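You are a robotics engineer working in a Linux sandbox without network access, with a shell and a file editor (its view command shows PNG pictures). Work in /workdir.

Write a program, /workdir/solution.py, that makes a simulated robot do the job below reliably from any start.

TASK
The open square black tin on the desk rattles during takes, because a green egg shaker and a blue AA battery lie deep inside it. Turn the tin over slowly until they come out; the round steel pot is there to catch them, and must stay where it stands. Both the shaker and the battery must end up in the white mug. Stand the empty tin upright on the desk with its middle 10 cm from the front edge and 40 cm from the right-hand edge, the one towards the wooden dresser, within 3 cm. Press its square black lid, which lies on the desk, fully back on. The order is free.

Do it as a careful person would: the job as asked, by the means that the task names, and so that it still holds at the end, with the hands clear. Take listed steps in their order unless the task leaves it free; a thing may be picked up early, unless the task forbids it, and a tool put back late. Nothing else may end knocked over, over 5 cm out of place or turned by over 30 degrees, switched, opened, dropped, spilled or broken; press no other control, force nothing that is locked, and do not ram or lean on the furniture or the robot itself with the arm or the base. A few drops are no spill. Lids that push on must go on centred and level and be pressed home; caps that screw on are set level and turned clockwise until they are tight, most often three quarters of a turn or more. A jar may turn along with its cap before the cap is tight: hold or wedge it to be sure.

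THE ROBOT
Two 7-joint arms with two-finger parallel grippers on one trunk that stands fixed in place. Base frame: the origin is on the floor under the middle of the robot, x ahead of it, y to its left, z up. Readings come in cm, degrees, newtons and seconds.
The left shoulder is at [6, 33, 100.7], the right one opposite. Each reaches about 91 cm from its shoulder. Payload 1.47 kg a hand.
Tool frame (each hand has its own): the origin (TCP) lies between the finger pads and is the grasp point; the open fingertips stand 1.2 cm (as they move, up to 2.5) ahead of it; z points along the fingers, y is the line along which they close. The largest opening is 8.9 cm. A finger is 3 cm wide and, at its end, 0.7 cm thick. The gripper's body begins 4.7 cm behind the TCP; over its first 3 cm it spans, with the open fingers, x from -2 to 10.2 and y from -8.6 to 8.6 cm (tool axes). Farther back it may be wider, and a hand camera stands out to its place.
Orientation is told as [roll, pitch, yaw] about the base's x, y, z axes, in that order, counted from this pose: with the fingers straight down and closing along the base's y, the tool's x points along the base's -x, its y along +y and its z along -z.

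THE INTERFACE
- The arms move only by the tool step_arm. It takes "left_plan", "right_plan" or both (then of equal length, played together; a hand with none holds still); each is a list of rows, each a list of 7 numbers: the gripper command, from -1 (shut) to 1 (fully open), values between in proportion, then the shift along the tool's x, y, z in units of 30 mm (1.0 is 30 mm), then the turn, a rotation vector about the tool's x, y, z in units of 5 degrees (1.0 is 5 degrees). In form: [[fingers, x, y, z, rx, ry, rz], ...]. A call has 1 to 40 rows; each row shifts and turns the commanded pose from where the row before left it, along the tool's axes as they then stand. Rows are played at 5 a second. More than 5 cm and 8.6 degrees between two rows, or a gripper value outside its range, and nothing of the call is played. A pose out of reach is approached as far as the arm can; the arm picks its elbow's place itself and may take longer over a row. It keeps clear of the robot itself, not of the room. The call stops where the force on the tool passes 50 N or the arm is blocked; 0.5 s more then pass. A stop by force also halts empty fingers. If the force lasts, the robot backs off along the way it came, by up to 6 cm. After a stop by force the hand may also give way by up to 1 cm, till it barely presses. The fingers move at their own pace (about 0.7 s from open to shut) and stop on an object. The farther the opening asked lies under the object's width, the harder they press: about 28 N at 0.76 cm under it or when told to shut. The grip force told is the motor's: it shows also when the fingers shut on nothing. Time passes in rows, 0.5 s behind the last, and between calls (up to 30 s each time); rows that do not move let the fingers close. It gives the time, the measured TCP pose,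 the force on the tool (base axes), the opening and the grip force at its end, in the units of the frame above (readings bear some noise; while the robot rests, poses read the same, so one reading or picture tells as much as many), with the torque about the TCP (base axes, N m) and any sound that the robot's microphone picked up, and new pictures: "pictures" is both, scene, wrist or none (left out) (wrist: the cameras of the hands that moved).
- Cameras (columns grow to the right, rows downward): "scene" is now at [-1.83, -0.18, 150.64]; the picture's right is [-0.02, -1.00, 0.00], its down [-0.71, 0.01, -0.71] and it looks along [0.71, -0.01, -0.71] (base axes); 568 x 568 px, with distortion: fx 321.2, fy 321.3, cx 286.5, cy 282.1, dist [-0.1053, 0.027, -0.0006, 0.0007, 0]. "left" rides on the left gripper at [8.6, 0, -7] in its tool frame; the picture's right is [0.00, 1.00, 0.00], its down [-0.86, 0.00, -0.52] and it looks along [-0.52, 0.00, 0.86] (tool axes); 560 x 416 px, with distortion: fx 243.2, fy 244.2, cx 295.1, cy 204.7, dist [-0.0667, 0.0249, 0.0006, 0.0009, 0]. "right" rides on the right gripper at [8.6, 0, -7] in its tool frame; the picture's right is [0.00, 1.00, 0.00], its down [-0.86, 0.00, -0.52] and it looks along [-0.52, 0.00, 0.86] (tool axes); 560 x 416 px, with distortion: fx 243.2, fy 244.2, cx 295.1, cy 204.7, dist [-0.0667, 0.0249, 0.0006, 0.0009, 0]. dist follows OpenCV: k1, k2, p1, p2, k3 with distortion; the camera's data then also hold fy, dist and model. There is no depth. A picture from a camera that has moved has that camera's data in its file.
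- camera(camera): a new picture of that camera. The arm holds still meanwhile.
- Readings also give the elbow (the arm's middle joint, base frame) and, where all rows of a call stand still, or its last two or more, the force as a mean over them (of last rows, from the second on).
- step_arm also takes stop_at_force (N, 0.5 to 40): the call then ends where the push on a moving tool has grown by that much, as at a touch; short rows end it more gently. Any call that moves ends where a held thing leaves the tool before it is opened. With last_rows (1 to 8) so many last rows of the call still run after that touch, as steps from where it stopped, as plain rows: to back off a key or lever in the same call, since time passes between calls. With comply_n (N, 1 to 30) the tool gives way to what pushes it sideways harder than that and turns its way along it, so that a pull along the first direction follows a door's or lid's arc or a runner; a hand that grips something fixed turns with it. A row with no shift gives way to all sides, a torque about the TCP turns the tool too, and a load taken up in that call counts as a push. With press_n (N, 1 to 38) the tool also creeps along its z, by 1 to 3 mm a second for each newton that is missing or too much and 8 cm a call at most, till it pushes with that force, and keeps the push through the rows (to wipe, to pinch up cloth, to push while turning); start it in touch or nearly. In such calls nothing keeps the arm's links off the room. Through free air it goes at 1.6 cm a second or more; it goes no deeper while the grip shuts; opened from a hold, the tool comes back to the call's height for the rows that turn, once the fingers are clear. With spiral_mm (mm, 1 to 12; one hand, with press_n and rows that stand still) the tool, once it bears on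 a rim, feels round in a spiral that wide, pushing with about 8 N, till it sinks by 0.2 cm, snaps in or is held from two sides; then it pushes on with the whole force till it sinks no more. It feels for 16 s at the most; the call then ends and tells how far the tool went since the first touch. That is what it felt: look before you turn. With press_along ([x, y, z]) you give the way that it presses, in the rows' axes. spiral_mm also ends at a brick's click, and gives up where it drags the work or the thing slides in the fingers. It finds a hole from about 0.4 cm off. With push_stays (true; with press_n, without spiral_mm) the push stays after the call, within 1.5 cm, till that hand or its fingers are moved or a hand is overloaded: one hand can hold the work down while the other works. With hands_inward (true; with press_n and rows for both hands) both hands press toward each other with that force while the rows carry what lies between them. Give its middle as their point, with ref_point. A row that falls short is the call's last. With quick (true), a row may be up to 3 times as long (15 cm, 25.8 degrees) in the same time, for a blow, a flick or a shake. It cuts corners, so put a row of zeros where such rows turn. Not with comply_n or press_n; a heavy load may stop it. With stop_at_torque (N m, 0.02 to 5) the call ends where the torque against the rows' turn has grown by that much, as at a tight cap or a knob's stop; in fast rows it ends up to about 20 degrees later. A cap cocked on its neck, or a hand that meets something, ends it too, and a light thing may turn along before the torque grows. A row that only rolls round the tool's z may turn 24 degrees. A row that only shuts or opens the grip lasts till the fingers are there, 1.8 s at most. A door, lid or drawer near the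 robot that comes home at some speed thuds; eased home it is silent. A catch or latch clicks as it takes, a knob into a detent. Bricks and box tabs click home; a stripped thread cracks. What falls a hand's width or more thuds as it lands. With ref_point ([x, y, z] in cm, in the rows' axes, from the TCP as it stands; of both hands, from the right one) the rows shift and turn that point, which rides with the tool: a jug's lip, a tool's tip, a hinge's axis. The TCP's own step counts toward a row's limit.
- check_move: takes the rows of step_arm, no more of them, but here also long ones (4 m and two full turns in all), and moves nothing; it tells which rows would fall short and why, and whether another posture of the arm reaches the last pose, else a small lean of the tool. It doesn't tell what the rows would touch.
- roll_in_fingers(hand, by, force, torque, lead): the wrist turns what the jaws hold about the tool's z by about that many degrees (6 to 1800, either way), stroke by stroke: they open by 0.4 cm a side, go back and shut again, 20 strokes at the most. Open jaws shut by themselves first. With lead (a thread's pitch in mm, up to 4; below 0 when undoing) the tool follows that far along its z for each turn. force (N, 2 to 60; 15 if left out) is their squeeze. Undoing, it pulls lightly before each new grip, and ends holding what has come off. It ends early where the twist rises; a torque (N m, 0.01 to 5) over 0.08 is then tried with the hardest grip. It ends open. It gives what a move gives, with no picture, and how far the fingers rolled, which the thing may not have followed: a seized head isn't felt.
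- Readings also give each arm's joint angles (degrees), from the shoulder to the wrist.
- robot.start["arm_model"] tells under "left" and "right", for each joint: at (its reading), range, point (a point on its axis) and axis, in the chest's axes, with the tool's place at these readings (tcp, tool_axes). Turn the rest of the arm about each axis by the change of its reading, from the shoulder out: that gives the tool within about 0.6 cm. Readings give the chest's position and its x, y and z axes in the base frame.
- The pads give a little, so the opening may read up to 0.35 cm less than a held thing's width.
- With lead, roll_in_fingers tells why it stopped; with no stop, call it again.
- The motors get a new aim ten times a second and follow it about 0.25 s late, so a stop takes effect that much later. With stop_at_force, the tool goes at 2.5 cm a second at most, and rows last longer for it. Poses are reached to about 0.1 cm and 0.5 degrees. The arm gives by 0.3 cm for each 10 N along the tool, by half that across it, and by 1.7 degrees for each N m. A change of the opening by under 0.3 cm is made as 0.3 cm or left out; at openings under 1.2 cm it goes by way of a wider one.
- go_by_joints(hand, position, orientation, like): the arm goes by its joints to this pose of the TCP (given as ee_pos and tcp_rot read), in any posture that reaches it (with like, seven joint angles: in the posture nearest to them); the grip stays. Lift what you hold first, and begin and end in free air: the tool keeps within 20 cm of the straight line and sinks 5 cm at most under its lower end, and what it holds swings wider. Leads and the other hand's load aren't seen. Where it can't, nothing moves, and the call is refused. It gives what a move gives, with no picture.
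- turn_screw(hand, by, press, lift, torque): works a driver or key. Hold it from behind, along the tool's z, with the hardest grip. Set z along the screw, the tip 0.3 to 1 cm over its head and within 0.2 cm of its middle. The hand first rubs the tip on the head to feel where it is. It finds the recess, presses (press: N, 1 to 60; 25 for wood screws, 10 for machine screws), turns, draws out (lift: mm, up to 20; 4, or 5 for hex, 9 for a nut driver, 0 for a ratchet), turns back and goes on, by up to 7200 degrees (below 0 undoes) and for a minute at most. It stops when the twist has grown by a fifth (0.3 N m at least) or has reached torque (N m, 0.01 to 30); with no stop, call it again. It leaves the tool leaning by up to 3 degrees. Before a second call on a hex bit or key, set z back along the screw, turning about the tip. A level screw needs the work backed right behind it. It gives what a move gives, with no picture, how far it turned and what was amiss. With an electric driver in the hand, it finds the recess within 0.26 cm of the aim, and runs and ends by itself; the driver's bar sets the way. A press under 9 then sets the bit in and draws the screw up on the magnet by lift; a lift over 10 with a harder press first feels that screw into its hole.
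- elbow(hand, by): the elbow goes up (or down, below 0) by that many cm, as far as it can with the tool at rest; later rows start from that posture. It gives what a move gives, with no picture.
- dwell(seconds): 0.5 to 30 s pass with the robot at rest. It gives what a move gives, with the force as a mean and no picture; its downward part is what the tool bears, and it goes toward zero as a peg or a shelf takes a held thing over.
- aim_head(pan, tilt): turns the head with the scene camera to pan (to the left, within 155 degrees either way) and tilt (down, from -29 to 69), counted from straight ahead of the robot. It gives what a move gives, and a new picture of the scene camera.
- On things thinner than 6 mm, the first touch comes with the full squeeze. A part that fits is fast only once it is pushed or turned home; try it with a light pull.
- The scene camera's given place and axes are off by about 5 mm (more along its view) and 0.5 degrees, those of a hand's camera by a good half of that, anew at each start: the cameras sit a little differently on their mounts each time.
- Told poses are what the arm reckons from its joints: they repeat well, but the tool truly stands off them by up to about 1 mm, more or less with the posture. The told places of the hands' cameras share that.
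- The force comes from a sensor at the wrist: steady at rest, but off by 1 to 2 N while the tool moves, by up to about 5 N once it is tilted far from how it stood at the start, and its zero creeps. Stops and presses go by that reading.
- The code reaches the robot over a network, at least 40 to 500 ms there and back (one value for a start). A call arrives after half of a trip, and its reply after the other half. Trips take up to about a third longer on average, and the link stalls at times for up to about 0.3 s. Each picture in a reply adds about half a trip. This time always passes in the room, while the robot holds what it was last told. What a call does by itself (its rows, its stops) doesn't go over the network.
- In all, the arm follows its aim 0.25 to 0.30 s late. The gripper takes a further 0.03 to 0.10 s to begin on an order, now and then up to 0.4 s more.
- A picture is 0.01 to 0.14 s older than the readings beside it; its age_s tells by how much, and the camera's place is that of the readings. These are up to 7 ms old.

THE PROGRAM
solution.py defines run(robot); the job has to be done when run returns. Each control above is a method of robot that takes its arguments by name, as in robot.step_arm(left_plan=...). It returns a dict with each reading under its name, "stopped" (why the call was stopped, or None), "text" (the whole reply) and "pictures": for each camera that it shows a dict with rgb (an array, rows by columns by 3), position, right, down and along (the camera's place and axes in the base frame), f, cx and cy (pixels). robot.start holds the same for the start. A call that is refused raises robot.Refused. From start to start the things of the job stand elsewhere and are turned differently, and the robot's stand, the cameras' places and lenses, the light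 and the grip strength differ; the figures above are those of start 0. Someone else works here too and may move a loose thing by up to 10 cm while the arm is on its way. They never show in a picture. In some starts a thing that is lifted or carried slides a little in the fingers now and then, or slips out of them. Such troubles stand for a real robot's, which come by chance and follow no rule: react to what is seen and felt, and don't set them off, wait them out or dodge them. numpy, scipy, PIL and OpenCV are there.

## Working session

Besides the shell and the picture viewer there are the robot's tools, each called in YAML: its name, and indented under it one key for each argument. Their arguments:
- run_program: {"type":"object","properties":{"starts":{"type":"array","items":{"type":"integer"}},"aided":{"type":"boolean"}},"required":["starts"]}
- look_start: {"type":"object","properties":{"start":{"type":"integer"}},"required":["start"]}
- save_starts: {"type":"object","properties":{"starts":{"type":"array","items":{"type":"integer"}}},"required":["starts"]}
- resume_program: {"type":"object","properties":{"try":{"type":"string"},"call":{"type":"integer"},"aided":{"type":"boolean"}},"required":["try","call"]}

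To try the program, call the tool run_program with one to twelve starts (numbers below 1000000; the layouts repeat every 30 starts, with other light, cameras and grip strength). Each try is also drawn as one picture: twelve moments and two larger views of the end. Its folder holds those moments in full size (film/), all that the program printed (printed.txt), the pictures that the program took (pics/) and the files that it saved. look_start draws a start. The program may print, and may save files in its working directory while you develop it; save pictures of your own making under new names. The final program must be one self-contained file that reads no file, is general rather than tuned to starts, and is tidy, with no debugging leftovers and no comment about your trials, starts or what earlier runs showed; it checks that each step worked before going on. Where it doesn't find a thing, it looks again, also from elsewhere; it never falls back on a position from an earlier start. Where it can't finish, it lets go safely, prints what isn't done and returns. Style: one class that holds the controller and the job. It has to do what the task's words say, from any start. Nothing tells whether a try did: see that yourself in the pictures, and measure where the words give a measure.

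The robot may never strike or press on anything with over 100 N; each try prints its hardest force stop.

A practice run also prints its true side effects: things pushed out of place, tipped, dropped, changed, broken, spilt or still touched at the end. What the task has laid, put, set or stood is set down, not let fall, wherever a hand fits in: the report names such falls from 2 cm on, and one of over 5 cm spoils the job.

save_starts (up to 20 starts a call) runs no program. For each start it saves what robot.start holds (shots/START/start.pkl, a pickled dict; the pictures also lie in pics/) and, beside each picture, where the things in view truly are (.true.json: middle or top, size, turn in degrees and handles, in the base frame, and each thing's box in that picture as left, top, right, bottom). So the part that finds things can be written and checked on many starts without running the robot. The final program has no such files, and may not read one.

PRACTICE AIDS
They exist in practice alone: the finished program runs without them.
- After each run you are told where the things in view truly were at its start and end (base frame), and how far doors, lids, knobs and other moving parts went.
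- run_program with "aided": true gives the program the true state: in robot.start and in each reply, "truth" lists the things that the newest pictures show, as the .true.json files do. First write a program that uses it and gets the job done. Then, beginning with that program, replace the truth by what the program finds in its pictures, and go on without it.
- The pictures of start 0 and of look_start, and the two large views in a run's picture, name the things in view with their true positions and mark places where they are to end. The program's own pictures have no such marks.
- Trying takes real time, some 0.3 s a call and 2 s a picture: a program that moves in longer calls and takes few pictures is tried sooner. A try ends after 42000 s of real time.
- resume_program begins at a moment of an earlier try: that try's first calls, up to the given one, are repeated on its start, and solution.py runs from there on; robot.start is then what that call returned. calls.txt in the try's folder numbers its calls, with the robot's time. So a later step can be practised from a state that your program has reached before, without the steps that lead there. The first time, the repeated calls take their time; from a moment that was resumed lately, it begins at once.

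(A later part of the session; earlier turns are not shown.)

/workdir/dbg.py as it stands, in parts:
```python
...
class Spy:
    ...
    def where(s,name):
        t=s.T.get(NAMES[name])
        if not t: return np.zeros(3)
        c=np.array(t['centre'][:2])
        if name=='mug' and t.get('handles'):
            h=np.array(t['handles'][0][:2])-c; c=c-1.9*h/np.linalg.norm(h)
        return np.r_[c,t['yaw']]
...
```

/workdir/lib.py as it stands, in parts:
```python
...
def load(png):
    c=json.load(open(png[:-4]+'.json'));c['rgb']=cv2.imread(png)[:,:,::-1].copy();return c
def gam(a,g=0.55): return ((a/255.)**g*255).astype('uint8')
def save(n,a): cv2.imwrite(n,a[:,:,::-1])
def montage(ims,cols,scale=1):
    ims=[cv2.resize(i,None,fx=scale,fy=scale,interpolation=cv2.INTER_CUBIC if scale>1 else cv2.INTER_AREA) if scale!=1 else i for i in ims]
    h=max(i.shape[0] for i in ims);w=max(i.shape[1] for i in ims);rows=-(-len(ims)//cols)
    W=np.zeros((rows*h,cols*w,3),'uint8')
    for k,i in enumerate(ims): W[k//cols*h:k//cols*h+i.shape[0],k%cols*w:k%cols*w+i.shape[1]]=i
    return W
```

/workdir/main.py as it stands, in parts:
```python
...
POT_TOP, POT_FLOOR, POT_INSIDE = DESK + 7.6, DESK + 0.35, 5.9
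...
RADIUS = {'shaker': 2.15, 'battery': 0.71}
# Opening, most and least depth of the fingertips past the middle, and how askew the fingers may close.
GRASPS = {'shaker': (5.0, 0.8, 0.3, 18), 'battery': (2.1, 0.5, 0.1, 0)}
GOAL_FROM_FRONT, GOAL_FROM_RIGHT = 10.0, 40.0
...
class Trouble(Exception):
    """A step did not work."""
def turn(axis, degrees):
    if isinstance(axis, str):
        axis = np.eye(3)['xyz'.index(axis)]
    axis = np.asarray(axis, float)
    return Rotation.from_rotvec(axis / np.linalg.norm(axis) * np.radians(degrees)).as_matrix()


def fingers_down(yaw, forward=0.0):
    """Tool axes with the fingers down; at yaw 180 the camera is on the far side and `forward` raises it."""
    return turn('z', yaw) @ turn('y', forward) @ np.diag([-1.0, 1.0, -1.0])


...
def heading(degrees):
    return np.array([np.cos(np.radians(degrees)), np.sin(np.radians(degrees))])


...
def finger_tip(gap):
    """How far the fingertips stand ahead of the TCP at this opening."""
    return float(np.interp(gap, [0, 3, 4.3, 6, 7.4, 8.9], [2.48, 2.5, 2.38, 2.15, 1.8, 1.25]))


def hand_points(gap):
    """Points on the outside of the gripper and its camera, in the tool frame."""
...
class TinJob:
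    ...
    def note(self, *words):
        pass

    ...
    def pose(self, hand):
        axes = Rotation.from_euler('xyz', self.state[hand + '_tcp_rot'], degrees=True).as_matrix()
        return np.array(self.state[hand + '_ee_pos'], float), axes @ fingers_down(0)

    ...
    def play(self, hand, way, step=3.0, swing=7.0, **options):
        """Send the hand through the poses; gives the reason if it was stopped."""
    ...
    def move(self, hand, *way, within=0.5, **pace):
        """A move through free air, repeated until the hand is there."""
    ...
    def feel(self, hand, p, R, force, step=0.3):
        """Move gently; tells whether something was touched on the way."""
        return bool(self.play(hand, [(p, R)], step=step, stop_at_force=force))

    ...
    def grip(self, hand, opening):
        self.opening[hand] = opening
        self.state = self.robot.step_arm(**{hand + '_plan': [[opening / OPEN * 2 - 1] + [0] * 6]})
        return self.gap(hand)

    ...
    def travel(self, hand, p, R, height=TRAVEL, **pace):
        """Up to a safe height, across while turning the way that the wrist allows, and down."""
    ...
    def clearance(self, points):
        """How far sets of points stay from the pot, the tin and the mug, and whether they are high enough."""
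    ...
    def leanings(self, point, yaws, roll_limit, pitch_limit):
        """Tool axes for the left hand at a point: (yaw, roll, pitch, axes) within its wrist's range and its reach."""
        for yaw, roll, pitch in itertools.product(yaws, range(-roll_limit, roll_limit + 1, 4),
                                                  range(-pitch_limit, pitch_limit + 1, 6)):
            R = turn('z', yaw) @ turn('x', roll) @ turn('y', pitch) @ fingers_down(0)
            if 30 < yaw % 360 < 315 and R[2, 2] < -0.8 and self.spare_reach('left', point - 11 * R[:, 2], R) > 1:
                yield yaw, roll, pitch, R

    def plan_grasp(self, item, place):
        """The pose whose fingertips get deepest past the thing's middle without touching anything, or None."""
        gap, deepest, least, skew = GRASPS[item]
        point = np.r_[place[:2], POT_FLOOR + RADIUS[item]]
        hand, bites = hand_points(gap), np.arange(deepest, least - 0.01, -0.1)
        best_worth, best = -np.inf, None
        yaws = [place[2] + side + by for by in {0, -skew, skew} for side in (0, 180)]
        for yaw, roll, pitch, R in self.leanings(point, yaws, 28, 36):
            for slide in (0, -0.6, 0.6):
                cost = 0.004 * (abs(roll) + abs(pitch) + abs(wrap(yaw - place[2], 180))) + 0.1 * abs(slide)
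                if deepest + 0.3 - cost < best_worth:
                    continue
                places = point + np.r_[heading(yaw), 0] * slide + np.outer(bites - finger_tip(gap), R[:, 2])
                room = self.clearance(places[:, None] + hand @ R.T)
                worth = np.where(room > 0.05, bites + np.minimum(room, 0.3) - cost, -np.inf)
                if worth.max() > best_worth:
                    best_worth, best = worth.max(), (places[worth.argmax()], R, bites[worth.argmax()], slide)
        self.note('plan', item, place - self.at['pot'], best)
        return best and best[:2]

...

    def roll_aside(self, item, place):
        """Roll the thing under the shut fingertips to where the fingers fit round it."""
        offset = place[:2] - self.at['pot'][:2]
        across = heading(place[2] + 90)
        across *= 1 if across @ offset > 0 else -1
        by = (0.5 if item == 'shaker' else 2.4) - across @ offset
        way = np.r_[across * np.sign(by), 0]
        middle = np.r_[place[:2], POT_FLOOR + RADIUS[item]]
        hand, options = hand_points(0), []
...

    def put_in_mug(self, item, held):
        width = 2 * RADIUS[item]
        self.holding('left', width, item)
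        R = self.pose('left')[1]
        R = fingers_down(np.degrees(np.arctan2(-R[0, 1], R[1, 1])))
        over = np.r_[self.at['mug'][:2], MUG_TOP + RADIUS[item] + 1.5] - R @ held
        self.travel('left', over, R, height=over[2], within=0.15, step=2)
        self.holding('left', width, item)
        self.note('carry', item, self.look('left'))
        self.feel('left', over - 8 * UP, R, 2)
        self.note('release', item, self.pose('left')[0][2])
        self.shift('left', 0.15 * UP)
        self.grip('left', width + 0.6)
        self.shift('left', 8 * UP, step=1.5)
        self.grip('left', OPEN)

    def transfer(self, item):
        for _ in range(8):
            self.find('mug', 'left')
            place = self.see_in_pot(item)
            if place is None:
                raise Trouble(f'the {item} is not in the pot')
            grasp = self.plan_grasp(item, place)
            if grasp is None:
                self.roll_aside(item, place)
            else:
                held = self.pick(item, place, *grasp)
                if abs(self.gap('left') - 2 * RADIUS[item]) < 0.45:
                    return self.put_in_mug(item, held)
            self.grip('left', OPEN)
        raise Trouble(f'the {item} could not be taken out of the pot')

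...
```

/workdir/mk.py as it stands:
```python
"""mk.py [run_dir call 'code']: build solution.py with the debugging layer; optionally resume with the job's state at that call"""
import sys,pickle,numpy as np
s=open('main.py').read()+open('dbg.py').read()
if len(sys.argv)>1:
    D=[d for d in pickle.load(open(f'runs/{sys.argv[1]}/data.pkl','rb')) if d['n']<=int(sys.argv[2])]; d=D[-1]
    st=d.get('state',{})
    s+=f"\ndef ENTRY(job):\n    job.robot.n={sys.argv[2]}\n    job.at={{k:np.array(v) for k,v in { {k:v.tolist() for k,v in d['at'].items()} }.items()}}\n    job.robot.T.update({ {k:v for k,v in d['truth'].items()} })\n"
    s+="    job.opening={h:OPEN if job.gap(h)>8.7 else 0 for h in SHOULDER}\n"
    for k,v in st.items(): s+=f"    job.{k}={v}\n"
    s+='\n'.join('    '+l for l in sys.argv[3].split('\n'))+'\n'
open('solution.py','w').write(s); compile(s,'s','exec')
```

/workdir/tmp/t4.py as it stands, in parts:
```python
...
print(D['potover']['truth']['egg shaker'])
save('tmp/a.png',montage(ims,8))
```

```bash
cd /workdir && python - <<'E'
s=open('main.py').read()
a=s.index("    def roll_aside("); b=s.index("    def put_in_mug(")
new='''    def better_places(self, item, place):
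        """Shifts across its length, the best first, after which the fingers would fit round the thing."""
        offset = place[:2] - self.at['pot'][:2]
        across = heading(place[2] + 90)
        if item == 'shaker':
            toward = 0.7 * heading(-25) - offset
            across *= 1 if across @ toward > 0 else -1
            shift = max(across @ toward, 1.2) * across
            yield shift + np.clip(0.7 * np.linalg.norm(shift) / np.linalg.norm(toward - shift), 0, 0.5) * (toward - shift)
            yield shift
            return
        for by in sorted(np.array([-2.8, -2.1, 2.1, 2.8]) - across @ offset, key=abs):
            if abs(by) > 0.5 and self.plan_grasp(item, place + np.r_[by * across, 0]):
                yield by * across

    def plan_roll(self, item, place, shift):
        """Where the shut fingertips touch the thing, and their stroke that rolls it by most of the shift."""
        distance = np.linalg.norm(shift)
        way = np.r_[shift / distance, 0]
        middle = np.r_[place[:2], POT_FLOOR + RADIUS[item]]
        hand, options = hand_points(0), []
        yaws = np.degrees(np.arctan2(way[1], way[0])) + np.arange(0, 360, 90)
        for _, roll, pitch, R in self.leanings(middle, yaws, 20, 18):
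            k = np.abs(way @ R[:, :2]).argmax()
            along, side = R[:, k] * np.sign(R[:, k] @ way), R[:, 1 - k]
            half_length, half_width = (1.3, 0.7) if k == 0 else (0.6, 1.5)
            height = RADIUS[item] + (half_width * abs(side[2]) if item == 'battery' else 0)
            for ahead in half_length * np.arange(0.8, -0.5, -0.2):
                # The touch starts this far ahead of the fingertips' middle and wanders back as the thing rolls.
                p = middle - (height + finger_tip(0)) * R[:, 2] - ahead * along
                rolled = min(distance, half_length + ahead)
                stroke = rolled * (way + along)
                path = p + np.outer([0, 0.5, 1], stroke)
                if self.clearance(path[:, None] + hand @ R.T).min() > 0.05:
                    cost = 0.05 * np.degrees(abs(side[2])) + 0.01 * np.degrees(abs(along[2])) + 0.1 * abs(ahead)
                    options.append((rolled - cost, p, R, stroke))
                    break
        return max(options, key=lambda option: option[0])[1:] if options else None

    def roll_aside(self, item, place):
        plans = (self.plan_roll(item, place, shift) for shift in self.better_places(item, place))
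        plan = next(filter(None, plans), None)
        if plan is None:
            raise Trouble(f'the {item} cannot be reached in the pot')
        p, R, stroke = plan
        self.note('roll', item, place[:2] - self.at['pot'][:2], stroke / 2)
        self.grip('left', 0)
        self.travel('left', p - 8 * R[:, 2], R, height=POT_TOP + 7.5)
        self.move('left', (p - 1.2 * R[:, 2], R), step=1, within=0.1, stop_at_force=6)
        if self.feel('left', p + 0.7 * R[:, 2], R, 1.5, step=0.1):
            self.note('touch', (self.pose('left')[0] - p) @ R)
            self.play('left', [(self.pose('left')[0] + stroke, R)], step=0.12, press_n=3)
        here = self.pose('left')[0]
        self.move('left', (here - 2 * R[:, 2], R), step=0.4)
        self.move('left', (here - 9 * R[:, 2], R))

'''
s=s[:a]+new+s[b:]
s=s.replace("        self.note('plan', item, place - self.at['pot'], best)\n        return best and best[:2]","        self.last_plan = best\n        return best and best[:2]")
s=s.replace("            grasp = self.plan_grasp(item, place)\n","            grasp = self.plan_grasp(item, place)\n            self.note('plan', item, place - self.at['pot'], self.last_plan)\n")
s=s.replace("'battery': (2.1, 0.5, 0.1, 0)","'battery': (2.0, 0.5, 0.1, 0)")
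s=s.replace("range(-roll_limit, roll_limit + 1, 4)","range(-roll_limit, roll_limit + 1, 2)").replace("np.arange(deepest, least - 0.01, -0.1)","np.arange(deepest, least - 0.01, -0.05)")
open('main.py','w').write(s)
E
cat > tmp/m2.py <<'E'
import sys,time; sys.path.insert(0,'/workdir')
import numpy as np, main as M
np.set_printoptions(precision=1,suppress=True,linewidth=200)
class J(M.TinJob):
    def __init__(s,pot): s.at={'pot':np.array([*pot,0]),'tin':np.array([pot[0]+3,pot[1]-17,0]),'mug':np.array([pot[0],pot[1]+15,0])}
rng=np.random.default_rng(0)
for pot in ((72.1,10.7),(62,10)):
  j=J(pot)
  for item in ('battery','shaker'):
    out=[];t=time.time()
    for k in range(16):
        while True:
            o=rng.uniform(-4.7,4.7,2); y=rng.uniform(0,180); u=M.heading(y)
            if k<6: o=M.heading(y+90+180*(k%2))*(4.6 if item=='battery' else 3.74); break
            if (np.hypot(abs(o@u)+2.5,abs(o@M.heading(y+90))+.7)<5.9 if item=='battery' else np.hypot(*o)<3.7): break
        pl=np.r_[o+pot,y]; n=0
        while n<8 and not j.plan_grasp(item,pl):
            plan=next(filter(None,(j.plan_roll(item,pl,s) for s in j.better_places(item,pl))),None)
            if not plan: n=-1; print('stuck',item,pl-j.at['pot']); break
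            pl[:2]+=plan[2][:2]/2; n+=1
        out.append(n)
    print(pot,item,out,round(time.time()-t))
E
python tmp/m2.py
```

```text
stuck battery [-4.6 -0.6 97.9]
(72.1, 10.7) battery [2, 2, -1, 1, 2, 1, 1, 1, 0, 0, 1, 2, 0, 0, 1, 0] 22
(72.1, 10.7) shaker [1, 1, 1, 1, 1, 1, 1, 0, 1, 0, 1, 1, 0, 1, 1, 0] 31
stuck battery [ 0.7 -2.9 94.7]
stuck battery [-3.  -1.1 11.3]
(62, 10) battery [1, 1, 1, 1, 1, 1, 0, 1, -1, 1, 0, 0, -1, 1, 1, 1] 24
(62, 10) shaker [1, 2, 1, 1, 1, 1, 1, 1, 1, 0, 1, 0, 0, 0, 0, 1] 44
```

```bash
cd /workdir && python - <<'E'
s=open('main.py').read()
old=s[s.index("        for by in sorted(np.array([-2.8"):s.index("    def plan_roll(")]
new='''        along = heading(place[2])
        for aside in sorted([-2.8, -2.1, 2.1, 2.8], key=lambda aside: abs(aside - across @ offset)):
            end_room = np.sqrt(POT_INSIDE ** 2 - (abs(aside) + RADIUS[item]) ** 2) - 2.5
            spot = self.at['pot'][:2] + aside * across + np.clip(along @ offset, -end_room, end_room) * along
            if abs(aside - across @ offset) > 0.5 and self.plan_grasp(item, np.r_[spot, place[2]]):
                yield (aside - across @ offset) * across

'''
s=s.replace(old,new)
open('main.py','w').write(s)
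E
python mk.py
```

```text
(no output)
```

run_program:
  starts: [1,7]
  aided: true

```text
start 1: the program ran to its end; ended at 159 s after 82 calls; force stops 0; side effects: none; picture: runs/013_start1/film.png
truly, at the start (base frame, cm): tea tin middle [72.0, -12.0, 81.6], turned -90.0 degrees; cleaning tank middle [72.1, 10.7, 79.8], turned 95.0 degrees; desk top top [69.5, 8.5, 76.0], turned -90.0 degrees; mug middle [67.3, 27.8, 80.7], turned 85.0 degrees; acoustic guitar a string tuning peg middle [46.9, -39.9, 108.4], turned to 0.0 degrees (shut -720.0, open 720.0); acoustic guitar low e tuning peg middle [46.0, -39.4, 104.5], turned to 0.0 degrees (shut -720.0, open 720.0); acoustic guitar d string tuning peg middle [47.9, -40.3, 112.4], turned to 0.0 degrees (shut -720.0, open 720.0); acoustic guitar b string tuning peg middle [42.5, -50.4, 108.4], turned to -0.0 degrees (shut -720.0, open 720.0); acoustic guitar high e tuning peg middle [41.6, -49.9, 104.4], turned to -0.0 degrees (shut -720.0, open 720.0); acoustic guitar g string tuning peg middle [43.5, -50.8, 112.3], turned to -0.0 degrees (shut -720.0, open 720.0)
truly, at the end (base frame, cm): tea tin middle [72.1, -11.9, 81.6], turned -90.0 degrees; cleaning tank middle [72.3, 10.7, 79.8], turned 96.0 degrees; desk top top [69.5, 8.5, 76.0], turned -90.0 degrees; egg shaker middle [66.7, 26.0, 78.8], turned 17.0 degrees; mug middle [67.4, 27.4, 80.7], turned 81.0 degrees; aa cell middle [71.7, 6.7, 79.0], turned 70.0 degrees; acoustic guitar low e tuning peg middle [46.0, -39.4, 104.5], turned to 0.0 degrees (shut -720.0, open 720.0); acoustic guitar a string tuning peg middle [46.9, -39.9, 108.4], turned to 0.0 degrees (shut -720.0, open 720.0); acoustic guitar d string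 tuning peg middle [47.9, -40.3, 112.4], turned to 0.0 degrees (shut -720.0, open 720.0); click fader middle [85.5, 0.9, 80.2], slid to -0.0 (shut 0.0, open 10.0); desk pull-out board middle [84.0, 10.0, 71.7], slid to 0.0 (shut 0.0, open 26.0); acoustic guitar high e tuning peg middle [41.6, -49.9, 104.4], turned to -0.0 degrees (shut -720.0, open 720.0); acoustic guitar b string tuning peg middle [42.5, -50.4, 108.4], turned to -0.0 degrees (shut -720.0, open 720.0); acoustic guitar g string tuning peg middle [43.5, -50.8, 112.3], turned to -0.0 degrees (shut -720.0, open 720.0); fader controller middle [95.5, 3.2, 79.0], turned -88.0 degrees; lid middle [73.0, -24.0, 76.9], turned -90.0 degrees
truly, parts that move: acoustic guitar a string tuning peg turns from -720 (shut) to 720 (open) degrees: 0 at the start, 0 to 0 on the way, 0 at the end; acoustic guitar low e tuning peg turns from -720 (shut) to 720 (open) degrees: 0 at the start, 0 to 0 on the way, 0 at the end; acoustic guitar d string tuning peg turns from -720 (shut) to 720 (open) degrees: 0 at the start, 0 to 0 on the way, 0 at the end; acoustic guitar b string tuning peg turns from -720 (shut) to 720 (open) degrees: -0 at the start, -0 to -0 on the way, -0 at the end; acoustic guitar high e tuning peg turns from -720 (shut) to 720 (open) degrees: -0 at the start, -0 to -0 on the way, -0 at the end; acoustic guitar g string tuning peg turns from -720 (shut) to 720 (open) degrees: -0 at the start, -0 to -0 on the way, -0 at the end; click fader slides from 0 (shut) to 100 (open) mm: -0 at the start, -0 to -0 on the way, -0 at the end; bass fader slides from 0 (shut) to 100 (open) mm: 45 at the start, 45 to 45 on the way, 45 at the end
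[43] heard: thud
[82] FAILED Trouble('the battery is not in the pot')

start 7: the program ran to its end; ended at 148 s after 71 calls; force stops 0; side effects: none; picture: runs/013_start7/film.png
truly, at the start (base frame, cm): tea tin middle [72.0, -7.0, 81.6], turned -90.0 degrees; cleaning tank middle [69.1, 13.0, 79.8], turned 23.0 degrees; desk top top [69.5, 13.5, 76.0], turned -90.0 degrees; mug middle [66.2, 29.7, 80.7], turned 105.0 degrees; acoustic guitar d string tuning peg middle [47.9, -35.3, 112.4], turned to 0.0 degrees (shut -720.0, open 720.0); acoustic guitar a string tuning peg middle [46.9, -34.9, 108.4], turned to 0.0 degrees (shut -720.0, open 720.0); acoustic guitar low e tuning peg middle [46.0, -34.4, 104.5], turned to 0.0 degrees (shut -720.0, open 720.0); acoustic guitar g string tuning peg middle [43.5, -45.8, 112.3], turned to -0.0 degrees (shut -720.0, open 720.0); acoustic guitar b string tuning peg middle [42.5, -45.4, 108.4], turned to -0.0 degrees (shut -720.0, open 720.0); acoustic guitar high e tuning peg middle [41.6, -44.9, 104.4], turned to -0.0 degrees (shut -720.0, open 720.0)
truly, at the end (base frame, cm): tea tin middle [72.2, -7.0, 81.6], turned -90.0 degrees; cleaning tank middle [69.3, 13.1, 79.8], turned 24.0 degrees; desk top top [69.5, 13.5, 76.0], turned -90.0 degrees; egg shaker middle [67.6, 13.0, 78.5], turned -21.0 degrees; mug middle [66.2, 29.7, 80.7], turned 105.0 degrees; aa cell middle [71.3, 13.1, 77.1], turned 116.0 degrees; acoustic guitar low e tuning peg middle [46.0, -34.4, 104.5], turned to 0.0 degrees (shut -720.0, open 720.0); acoustic guitar a string tuning peg middle [46.9, -34.9, 108.4], turned to 0.0 degrees (shut -720.0, open 720.0); acoustic guitar d string tuning peg middle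 [47.9, -35.3, 112.4], turned to 0.0 degrees (shut -720.0, open 720.0); desk pull-out board middle [84.0, 15.0, 71.7], slid to 0.0 (shut 0.0, open 26.0); fader controller middle [95.5, 8.2, 79.0], turned -88.0 degrees; acoustic guitar high e tuning peg middle [41.6, -44.9, 104.4], turned to -0.0 degrees (shut -720.0, open 720.0); acoustic guitar b string tuning peg middle [42.5, -45.4, 108.4], turned to -0.0 degrees (shut -720.0, open 720.0); lid middle [73.0, -19.0, 76.9], turned -90.0 degrees; fader controller jog knob middle [100.3, -3.5, 81.8], turned to 100.0 degrees (shut 0.0, open 270.0)
truly, parts that move: acoustic guitar d string tuning peg turns from -720 (shut) to 720 (open) degrees: 0 at the start, 0 to 0 on the way, 0 at the end; acoustic guitar a string tuning peg turns from -720 (shut) to 720 (open) degrees: 0 at the start, 0 to 0 on the way, 0 at the end; acoustic guitar low e tuning peg turns from -720 (shut) to 720 (open) degrees: 0 at the start, 0 to 0 on the way, 0 at the end; acoustic guitar g string tuning peg turns from -720 (shut) to 720 (open) degrees: -0 at the start, -0 to -0 on the way, -0 at the end; acoustic guitar b string tuning peg turns from -720 (shut) to 720 (open) degrees: -0 at the start, -0 to -0 on the way, -0 at the end; acoustic guitar high e tuning peg turns from -720 (shut) to 720 (open) degrees: -0 at the start, -0 to -0 on the way, -0 at the end; click fader slides from 0 (shut) to 100 (open) mm: -0 at the start, -0 to -0 on the way, -0 at the end; bass fader slides from 0 (shut) to 100 (open) mm: 45 at the start, 45 to 45 on the way, 45 at the end
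[71] FAILED Trouble('the left hand did not reach [71.1 12.3 91.8]')
```

```bash
cd /workdir && cat > lg.sh <<'E'
#!/bin/bash
# lg.sh run [from to]: notes only, and moves between the given call numbers
awk -v a=${2:-0} -v b=${3:-0} '/^\[/{n=substr($1,2)+0; mv=($0 ~ /^\[[0-9]+\]    /); if(n>=a && (b==0 || n<=b) && (!mv || b>0)) print}' runs/$1/log.txt | sed 's/stopped in row \([0-9]*\) ([a-z]* hand): /STOP\1 /; s/array//g; s/  */ /g' | cut -c1-${W:-170}
E
chmod +x lg.sh; ./lg.sh 013_start1 28 44; ./lg.sh 013_start1 45; echo; ./lg.sh 013_start7 28 100
```

```text
[28] step r [ 71.13 -12.12 95.26] [ -2. 6. 180.] g 8.88 F [-0.2 0.4 0. ] q [ 50 59 -69 59 55 85 -4] el [ 27 -16 114] 
[29] see tin 0.79 err [-0.02 0.09 -0.39]
[30] step r [ 54. -11.96 100.05] [ 0. 15. 180.] g 8.88 F [0. 0.5 0.3] q [ 106 48 -101 113 50 68 -9] el [ 5 -11 121] 
[31] go_b r [ 54.03 -12.01 100.01] [ 0. 15. 180.] g 8.88 F [ 0.4 0.4 -0.1] q [ 69 0 -43 116 -9 51 31] el [ 11 -31 130] 
[32] step r [ 54.03 -12.01 100.02] [ 0. 15. 180.] g 8.88 F [0.2 0.2 0.1] q [ 69 0 -43 116 -9 51 31] el [ 11 -31 130] 
[33] go_b r [ 54. -11.97 100.04] [ -0. 78. 180.] g 8.88 F [0. 0.7 0.1] q [ 11 -9 22 144 -128 41 148] el [ 6 -31 130] 
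[34] step r [ 53.99 -11.98 100.02] [ -0. 78. 180.] g 8.88 F [0.1 0.9 0.1] q [ 11 -9 22 144 -129 42 149] el [ 6 -31 130] 
[35] step r [ 64.18 -11.86 84.87] [ 0. 78. 180.] g 8.88 F [0.3 0.8 0. ] q [ 10 28 18 127 -147 59 158] el [ 24 -28 124] 
[36] see tin 0.75 err [ 0.23 0.03 -0. ]
[37] step r [ 71.16 -11.92 83.58] [ 0. 78. 180.] g 8.88 F [0.1 0.8 0.2] q [ 9 38 17 112 -151 55 156] el [ 28 -28 121] 
[38] step r [ 71.12 -11.93 83.59] [ -0. 78. 180.] g 7.36 F [-0.1 1. 0.1] q [ 9 38 17 112 -151 55 156] el [ 28 -28 121] 
[39] step r [ 71.08 -11.94 85.44] [ 0. 78. -180.] g 7.36 F [ 0.1 0.7 -2.8] q [ 8 36 17 113 -149 52 154] el [ 27 -28 122] 
[40] held tin (([-1.7 , 0.05, 1.31]), 0, 0)
[41] step r [71.35 2.56 90.33] [ 83. 30. -104.] g 7.36 F [ 0.3 0.6 -2.7] q [ 31 46 13 91 -121 65 77] el [ 26 -19 117] 
[42] held tin (([-1.82, -0.01, 1.25]), 60, 0)
[43] step r [71.27 5.46 89.74] [ 94. -16. -103.] g 7.36 F [ 0.3 0.5 -2.6] q [ 41 54 6 84 -122 73 36] el [ 26 -15 114] heard: thud
[43] heard: thud
[44] step r [71.17 6.69 89.63] [ 97. -29. -104.] g 7.36 F [ 0.3 0.5 -2.1] q [ 43 56 3 82 -122 74 24] el [ 26 -14 113] 
[46] held tin (([-1.8 , -0.07, 1.3 ]), 150, 0)
[49] held tin (([-1.75, 0.03, 1.3 ]), 0, 0)
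[57] see mug 0.83 err [-0.17 0.05 0. ]
[61] item shaker [-0.24 0.04 45.76] true [ 0. 2.8 68. ] 78.3 115 pot err [0.05 0.02]
[61] plan shaker [ -0.29 2.82 113.76] (([ -4., -6., 114.]), 0.3, -0.6)
[66] short shaker [-0.02 -0.05 0.2 ]
[68] lifted shaker
[71] carry shaker (([-0.5 , -0.04, 2.46]), 108, 0)
[72] release shaker 87.15
[78] see mug 0.83 err [-0.24 0.12 0. ]
[82] battery score 0.41
[82] item battery None true [-0.6 -4. 70. ] 79.0 84 pot err [ 0.07 -0.04]
[82] FAILED Trouble('the battery is not in the pot')
[82] Traceback (most recent call last):

[28] step r [70.88 -7.49 95.21] [ -3. 8. 180.] g 8.88 F [-0.1 0.2 0.1] q [ 51 56 -61 60 49 78 2] el [ 26 -16 115] 
[29] see tin 0.69 err [ 0.03 -0.01 -0.15]
[30] step r [ 54. -12.13 99.84] [ -0. 15. 180.] g 8.88 F [ 0.6 -0.1 0. ] q [109 36 -98 115 38 59 -2] el [ 5 -16 125] 
[31] go_b r [ 53.94 -12.03 100.06] [ 0. 15. -180.] g 8.88 F [0.7 0. 0.2] q [ 71 -1 -44 116 -9 51 31] el [ 11 -31 130] 
[32] step r [ 54.07 -12.04 99.93] [ 0. 15. -180.] g 8.88 F [ 0.2 0. -0.3] q [ 71 0 -45 116 -9 51 30] el [ 11 -31 130] 
[33] go_b r [ 54. -12.02 100.03] [ 0. 78. -180.] g 8.88 F [0. 0. 1.1] q [ 11 -9 22 144 -129 42 149] el [ 6 -31 130] 
[34] step r [ 53.99 -12.02 100.03] [ 0. 78. -180.] g 8.88 F [0. 0.1 1.1] q [ 11 -9 22 144 -129 42 149] el [ 6 -31 130] 
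[35] step r [64.32 -6.88 84.93] [ 0. 78. 180.] g 8.88 F [ 0.1 -0.4 1.2] q [ 14 32 21 122 -142 62 154] el [ 25 -27 123] 
[36] see tin 0.65 err [ 0.6 -0.09 0.36]
[37] step r [71.24 -7.09 83.51] [ 0. 78. -180.] g 8.88 F [ 0.5 -0.4 0.6] q [ 12 42 19 107 -145 56 151] el [ 28 -26 119] 
[38] step r [71.23 -7.07 83.51] [ 0. 78. -180.] g 7.36 F [ 0.4 -0.7 0.8] q [ 12 42 19 107 -145 56 151] el [ 28 -26 119] 
[39] step r [71.15 -6.98 85.47] [ 0. 78. -180.] g 7.36 F [ 0.5 -0.7 -2.2] q [ 12 39 19 108 -144 54 149] el [ 28 -27 120] 
[40] held tin (([-1.65, 0.02, 1.23]), 0, 0)
[41] step r [68.37 4.89 90.33] [ 83. 30. -104.] g 7.36 F [ 0.4 -0.5 -2.1] q [ 32 45 16 94 -120 69 77] el [ 26 -19 118] 
[42] held tin (([-1.72, 0.05, 1.21]), 60, 0)
[43] step r [68.4 7.93 89.78] [ 93. -16. -102.] g 7.36 F [ 0.3 -0.5 -1.9] q [ 42 53 8 85 -120 76 34] el [ 25 -15 114] 
[44] step r [68.39 9.12 89.7 ] [ 97. -29. -104.] g 7.36 F [ 0.1 -0.8 -1.5] q [ 45 55 6 82 -121 77 22] el [ 25 -13 113] 
[45] step r [68.37 11.86 89.65] [ 110. -58. -113.] g 7.36 F [-0.1 -0.1 -1. ] q [ 49 59 0 79 -124 76 -5] el [ 24 -12 111] 
[46] held tin (([-1.7 , -0.01, 1.21]), 150, 0)
[47] step r [71.23 -6.97 87.81] [ 1. 78. -179.] g 7.36 F [ 0.2 -0.5 -1.3] q [ 13 36 18 108 -142 52 149] el [ 26 -27 122] 
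[48] step r [71.15 -7.02 86.59] [ 1. 78. -179.] g 7.36 F [ 0.4 -0.3 -1.3] q [ 13 38 18 108 -143 53 149] el [ 27 -27 121] 
[49] held tin (([-1.68, -0.03, 1.22]), 0, 0)
[50] step r [71.37 -6.99 83.51] [ -1. 78. 179.] g 7.36 F [ 0.2 -0.8 1. ] q [ 13 42 18 107 -145 55 152] el [ 28 -26 119] STOP13 the force on the tool changed by as much as
[51] step r [71.29 -7. 83.54] [ -1. 78. 179.] g 8.88 F [-0.4 -0.7 1. ] q [ 13 42 18 107 -145 55 152] el [ 28 -26 119] 
[52] step r [ 54.11 -12.01 100.06] [ -0. 78. 179.] g 8.88 F [ 0. -0.2 0.9] q [ 11 -9 22 144 -128 41 148] el [ 6 -31 130] 
[53] go_b r [ 53.98 -12.03 100.01] [ -0. 15. 180.] g 8.88 F [ 0.5 0. -0.2] q [ 56 0 -30 116 -8 51 31] el [ 11 -31 130] 
[54] step r [ 53.95 -12.03 100.02] [ -0. 15. -180.] g 8.88 F [0.4 0.6 0. ] q [ 56 -1 -30 117 -9 50 30] el [ 10 -31 130] 
[55] step r [ 46.02 -13.91 104.03] [ 0. 0. 180.] g 8.88 F [ 0.6 0.6 -0.4] q [ 55 -8 -28 112 -4 75 29] el [ 8 -34 130] 
[56] step l [66.39 28.11 94.78] [ -0. -0. -180.] g 8.88 F [-0.1 0.1 -0.5] q [ 22 30 -24 83 12 70 -2] el [ 24 28 124] 
[57] see mug 0.86 err [-0.32 0.21 0. ]
[58] step l [63.43 11.04 91.34] [ 0. 20. -180.] g 8.88 F [0.2 0.2 0. ] q [ 46 20 -25 109 2 34 22] el [ 18 24 126] 
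[60] step l [63.5 15.09 91.31] [ -0. 20. 180.] g 8.88 F [-0.1 -0.2 -0.1] q [ 42 18 -25 112 2 33 18] el [ 18 25 127] 
[61] item shaker [ -0.02 -0.35 147.41] true [ -3.2 0.4 -74. ] 78.5 83 pot err [0.07 0.16]
[61] plan shaker [-3.3 -0.11 73.41] None
[61] roll shaker [-3.3 -0.11] [ 2.3 -0.39 -0.12]
[62] step l [63.5 15.06 91.3 ] [ -0. 20. 180.] g 0.0 F [-0.1 -0.2 -0.1] q [ 42 18 -25 112 2 33 18] el [ 18 25 127] 
[63] step l [66.29 13.12 91.16] [ -0. -6. 171.] g 0.0 F [ 0. -0.3 -0.4] q [ 28 43 -17 65 12 80 3] el [ 28 23 119] 
[64] step l [65.71 13.24 84.4 ] [ -0. -6. 171.] g 0.0 F [ 0.2 -0.1 0.1] q [ 29 44 -16 74 13 70 2] el [ 28 23 118] 
[65] step l [65.56 13.27 83.11] [ -0. -6. 170.] g 0.0 F [0.1 0. 0.5] q [ 29 45 -16 75 13 68 2] el [ 28 23 118] STOP17 the force on the tool changed by as much as was aske
[65] touch [ 0.03 -0.03 0.1 ]
[66] step l [70.17 12.47 82.87] [ 0. -6. 171.] g 0.0 F [ 0. -0.4 3.1] q [ 24 58 -14 52 13 77 3] el [ 32 23 112] 
[67] step l [70.37 12.48 84.68] [ -0. -6. 170.] g 0.0 F [ 0. -0.3 0. ] q [ 24 58 -14 49 13 80 3] el [ 32 23 112] 
[68] step l [70.88 12.35 90.62] [ 0. -6. 171.] g 0.0 F [ 0. -0.2 0.1] q [ 19 69 -13 18 12 99 6] el [ 34 24 107] 
[69] step l [70.85 12.41 90.87] [ 0. -6. 171.] g 0.0 F [-0.1 -0.3 0.6] q [ 19 68 -12 19 12 99 6] el [ 34 24 107] 
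[70] step l [70.82 12.52 90.99] [ 0. -6. 171.] g 0.0 F [-0.1 -0.1 -0.4] q [ 20 67 -12 21 12 98 6] el [ 34 24 107] 
[71] step l [70.78 12.46 91.25] [ 0. -6. 171.] g 0.0 F [ 0.3 -0.1 -0.1] q [ 19 67 -12 20 12 99 6] el [ 34 24 107] 
[71] FAILED Trouble('the left hand did not reach [71.1 12.3 91.8]')
[71] Traceback (most recent call last):
```

```bash
cd /workdir && ./lg.sh 013_start1 62 78 | cut -c1-110; cat > tmp/v2.py <<'E'
import sys; sys.path.insert(0,'/workdir')
from lib import *
ims=[]
for r in sys.argv[2:]:
  for d in pickle.load(open(f'runs/{r}/data.pkl','rb')):
    if any(d['tag'].startswith(t) for t in sys.argv[1].split(',')):
      for v in d['views']:
        im=gam(v['rgb'],0.65).copy(); cv2.putText(im,f"{r[-8:]} {d['tag']} {d['n']}",(5,20),0,0.6,(255,255,0),2); ims.append(im)
save('tmp/a.png',montage(ims,min(len(ims),3 if len(ims)<10 else 4),1 if len(ims)<10 else .8))
E
python tmp/v2.py item,carry,desk 013_start1
```

```text
[62] step l [66.39 12.68 91.28] [ 0. 20. -180.] g 4.99 F [0. 0.1 0.5] q [ 34 24 -15 103 -2 36 22] el [ 20 25 1
[63] step l [72.02 11.5 89.37] [ -4. -6. 114.] g 4.99 F [ 0.1 0.3 -0.3] q [ 22 56 -3 44 -5 81 -45] el [ 32 23 
[64] step l [72.26 12.18 84.01] [ -4. -6. 114.] g 4.99 F [-0.3 -0.3 0.6] q [ 21 57 -3 52 -5 72 -45] el [ 32 23
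[65] step l [72.13 12.18 83.93] [ -4. -6. 114.] g 4.99 F [-0.3 -0.1 0. ] q [ 21 57 -3 53 -5 72 -45] el [ 32 23
[66] step l [72.22 12.58 80.66] [ -4. -6. 114.] g 4.96 F [-0.2 -0.5 0.6] q [ 21 58 -3 56 -5 68 -45] el [ 32 23
[66] short shaker [-0.02 -0.05 0.2 ]
[67] step l [72.29 12.66 80.66] [ -4. -6. 114.] g 4.24 F [-0.2 0. 0.1] q [ 21 58 -3 56 -5 68 -45] el [ 32 23 1
[68] step l [72.2 12.36 82.64] [ -4. -6. 114.] g 4.24 F [-0.1 0. -0.7] q [ 21 57 -3 54 -5 70 -45] el [ 32 23 1
[68] lifted shaker
[69] step l [72.11 11.6 89.58] [ -4. -6. 114.] g 4.24 F [-0.3 0. -0.6] q [ 21 57 -2 43 -5 82 -46] el [ 32 23 1
[70] step l [67.17 25.42 91.46] [ 0. -0. 114.] g 4.24 F [ 0. 0.4 -0.4] q [ 8 31 -1 83 0 66 -60] el [ 26 30 123
[71] carry shaker (([-0.5 , -0.04, 2.46]), 108, 0)
[72] step l [67.21 25.42 87.15] [ 0. -0. 114.] g 4.24 F [-0.2 0.1 0.6] q [ 8 34 -1 86 0 60 -60] el [ 26 30 122
[72] release shaker 87.15
[73] step l [67.2 25.4 87.31] [ 0. -0. 114.] g 4.24 F [ 0.1 -0.2 -0.4] q [ 8 33 -1 86 0 60 -60] el [ 26 30 122
[74] step l [67.21 25.43 87.31] [ 0. -0. 114.] g 4.88 F [-0.1 0.8 -0.2] q [ 8 33 -1 86 0 60 -60] el [ 26 30 12
[75] step l [67.2 25.41 95.3 ] [ 0. -0. 114.] g 4.92 F [-0.1 0.2 -0.6] q [ 7 30 0 78 0 72 -59] el [ 25 31 123]
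[76] step l [67.2 25.41 95.3 ] [ 0. -0. 114.] g 8.88 F [ 0.1 0.5 -0.6] q [ 7 30 0 78 0 72 -59] el [ 25 31 123]
[77] step l [66.97 25.96 94.76] [ 0. 0. 180.] g 8.88 F [-0.2 0.3 0.1] q [ 14 30 -10 80 5 70 3] el [ 25 29 124]
[78] see mug 0.83 err [-0.24 0.12 0. ]
```

View /workdir/tmp/a.png

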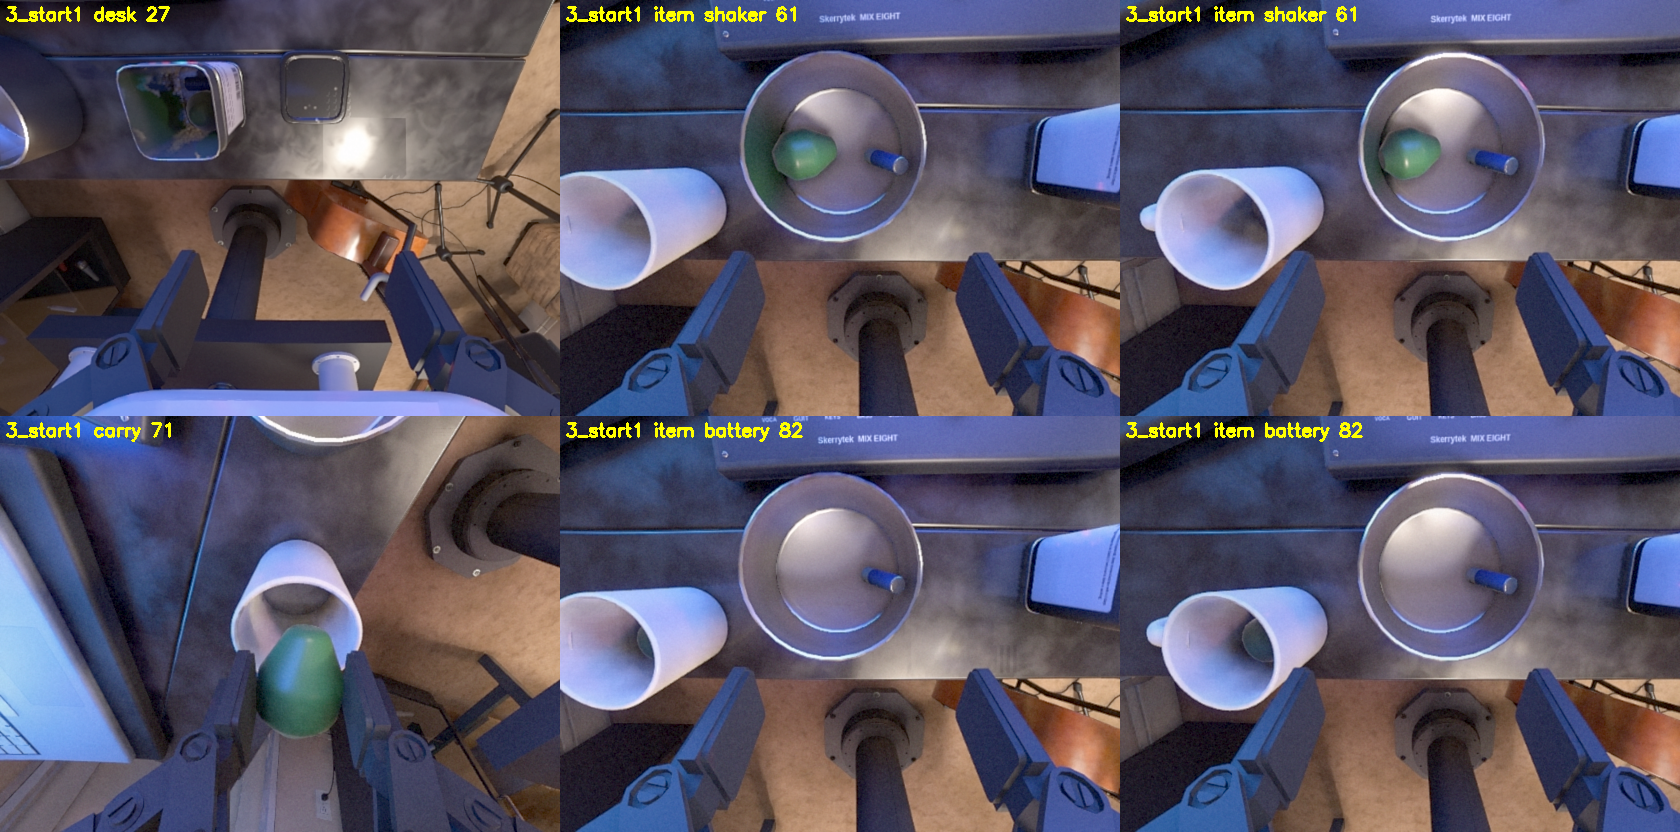

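```bash
cd /workdir && cat > tmp/c1.py <<'E'
import sys,time; sys.path.insert(0,'/workdir')
import numpy as np, main as M
np.set_printoptions(precision=2,suppress=True,linewidth=200)
H=M.hand_points(7.36); level=M.fingers_down(180,78)
g=np.linspace(-3.7,3.7,16); tin=np.array([(x,-3.7+y,-z) for x in g for y in(-3.7,3.7) for z in np.linspace(0,11.3,24)])
def clear(P):
    r=np.hypot(P[:,0],P[:,1]); dr=np.maximum(np.maximum(5.9-r,r-6.25),0); dz=P[:,2]-7.6
    d=np.where(dz>0,np.hypot(dr,dz),np.where(dr>0,dr,dz)); return d.min(),P[d.argmin()]
def show(path,dx=0,fl=(-0.8,-3.7,-3.8)):
    path=np.array(path,float); out=[]
    for a in np.arange(45,151,7.5):
        y,z=[np.interp(a,path[:,0],path[:,k]) for k in(1,2)]; Q=M.turn('x',-a); lip=np.array([dx,y,7.6+z])
        P=lip+Q@fl+H@(Q@level).T; T=lip+tin@Q.T
        out.append((a,clear(P)[0],clear(T)[0],P[:,2].min()))
    print(np.array(out).T)
show([(35,-5.5,9.4),(60,-3,5.4),(75,-2.5,3.7),(90,-2.5,2.4),(105,-2.5,1.6),(120,-2.5,1),(150,-2.5,1)])
show([(35,-5.5,9.4),(60,-3,5.8),(75,-2.5,4.4),(90,-2.5,3.2),(105,-2.2,2.1),(120,-2,1.2),(150,-2,1)])
show([(35,-5.5,9.4),(60,-3,5.8),(75,-2.5,4.4),(90,-2.5,3.2),(105,-2.2,2.1),(120,-2,1.2),(150,-2,1)],0,(-0.8,-3.7,-5))
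show([(35,-5.5,9.4),(60,-3,5.4),(75,-2.5,3.7),(90,-2.5,2.4),(105,-2.2,1.4),(120,-2,1.),(150,-2,1)],0,(-0.8,-3.7,-5.6))
E
python tmp/c1.py
```

```text
[[ 45.    52.5   60.    67.5   75.    82.5   90.    97.5  105.   112.5  120.   127.5  135.   142.5  150.  ]
 [  2.6    1.53   0.66   0.19  -0.15   0.01   0.08   0.22   0.35   0.31   0.3    0.03  -0.18   0.02  -1.24]
 [  4.28   3.72   3.06   2.87   2.61   2.54   2.4    2.24   2.04   1.89   1.72   1.75   1.75   1.75   1.75]
 [  9.97   8.7    7.52   6.78   6.14   5.78   5.51   5.4    5.36   5.49   5.67   5.54   4.62   3.76   2.99]]
[[ 45.    52.5   60.    67.5   75.    82.5   90.    97.5  105.   112.5  120.   127.5  135.   142.5  150.  ]
 [  2.75   1.75   1.04   0.53   0.29   0.33   0.42   0.43   0.43   0.47   0.28  -0.14  -0.83  -0.95  -1.8 ]
 [  4.39   3.94   3.4    3.38   3.28   3.29   3.2    2.9    2.57   2.31   2.07   2.05   2.02   1.99   1.97]
 [ 10.13   8.98   7.92   7.33   6.84   6.53   6.31   6.05   5.86   5.84   5.87   5.69   4.72   3.81   2.99]]
[[ 45.    52.5   60.    67.5   75.    82.5   90.    97.5  105.   112.5  120.   127.5  135.   142.5  150.  ]
 [  2.28   1.64   0.85   0.77   0.79   1.02   1.25   1.23   1.11   1.1    0.92   0.62   0.24   0.17  -0.44]
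 [  4.39   3.94   3.4    3.38   3.28   3.29   3.2    2.9    2.57   2.31   2.07   2.05   2.02   1.99   1.97]
 [  9.28   8.25   7.32   6.87   6.53   6.38   6.31   6.21   6.17   6.3    6.47   6.42   5.57   4.76   4.03]]
[[ 45.    52.5   60.    67.5   75.    82.5   90.    97.5  105.   112.5  120.   127.5  135.   142.5  150.  ]
 [  2.1    1.32   0.77   0.83   0.92   0.85   0.82   0.85   0.84   1.01   0.6    0.48   0.31   0.1   -3.05]
 [  4.28   3.72   3.06   2.87   2.61   2.54   2.4    2.17   1.92   1.94   1.93   1.97   1.97   1.97   1.97]
 [  8.7    7.6    6.62   6.09   5.67   5.55   5.51   5.54   5.63   6.08   6.57   6.64   5.89   5.19   4.55]]
```

```bash
cd /workdir && cat >> tmp/c1.py <<'E'
print('----')
for dx in (0,-.5,-1):
  for y in (-2.5,-2):
    out=[]
    for a in np.arange(30,151,15):
        Q=M.turn('x',-a)
        for z in np.arange(10,-2,-.1):
            lip=np.array([dx,y,7.6+z]); P=lip+Q@[-.8,-3.7,-3.8]+H@(Q@level).T; T=lip+tin@Q.T
            if min(clear(P)[0],clear(T)[0]-.7)<0.7: break
        out.append(z+.1)
    print(dx,y,np.array(out))
E
python tmp/c1.py | sed -n '/----/,$p'
```

```text
----
0 -2.5 [9.3 6.1 5.6 5.1 3.8 2.3 1.6 2.7 6.4]
0 -2 [10.1  6.3  5.9  5.4  4.3  2.8  1.9  3.   6.3]
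-0.5 -2.5 [9.3 5.8 5.3 4.6 3.2 2.1 1.8 3.1 6.1]
-0.5 -2 [10.1  6.3  5.4  4.9  3.7  2.4  2.   3.4  4.3]
-1 -2.5 [9.3 5.8 4.8 4.  2.7 2.1 2.  3.4 4.4]
-1 -2 [10.1  6.3  5.   4.3  3.2  2.1  2.   3.6  4.6]
```

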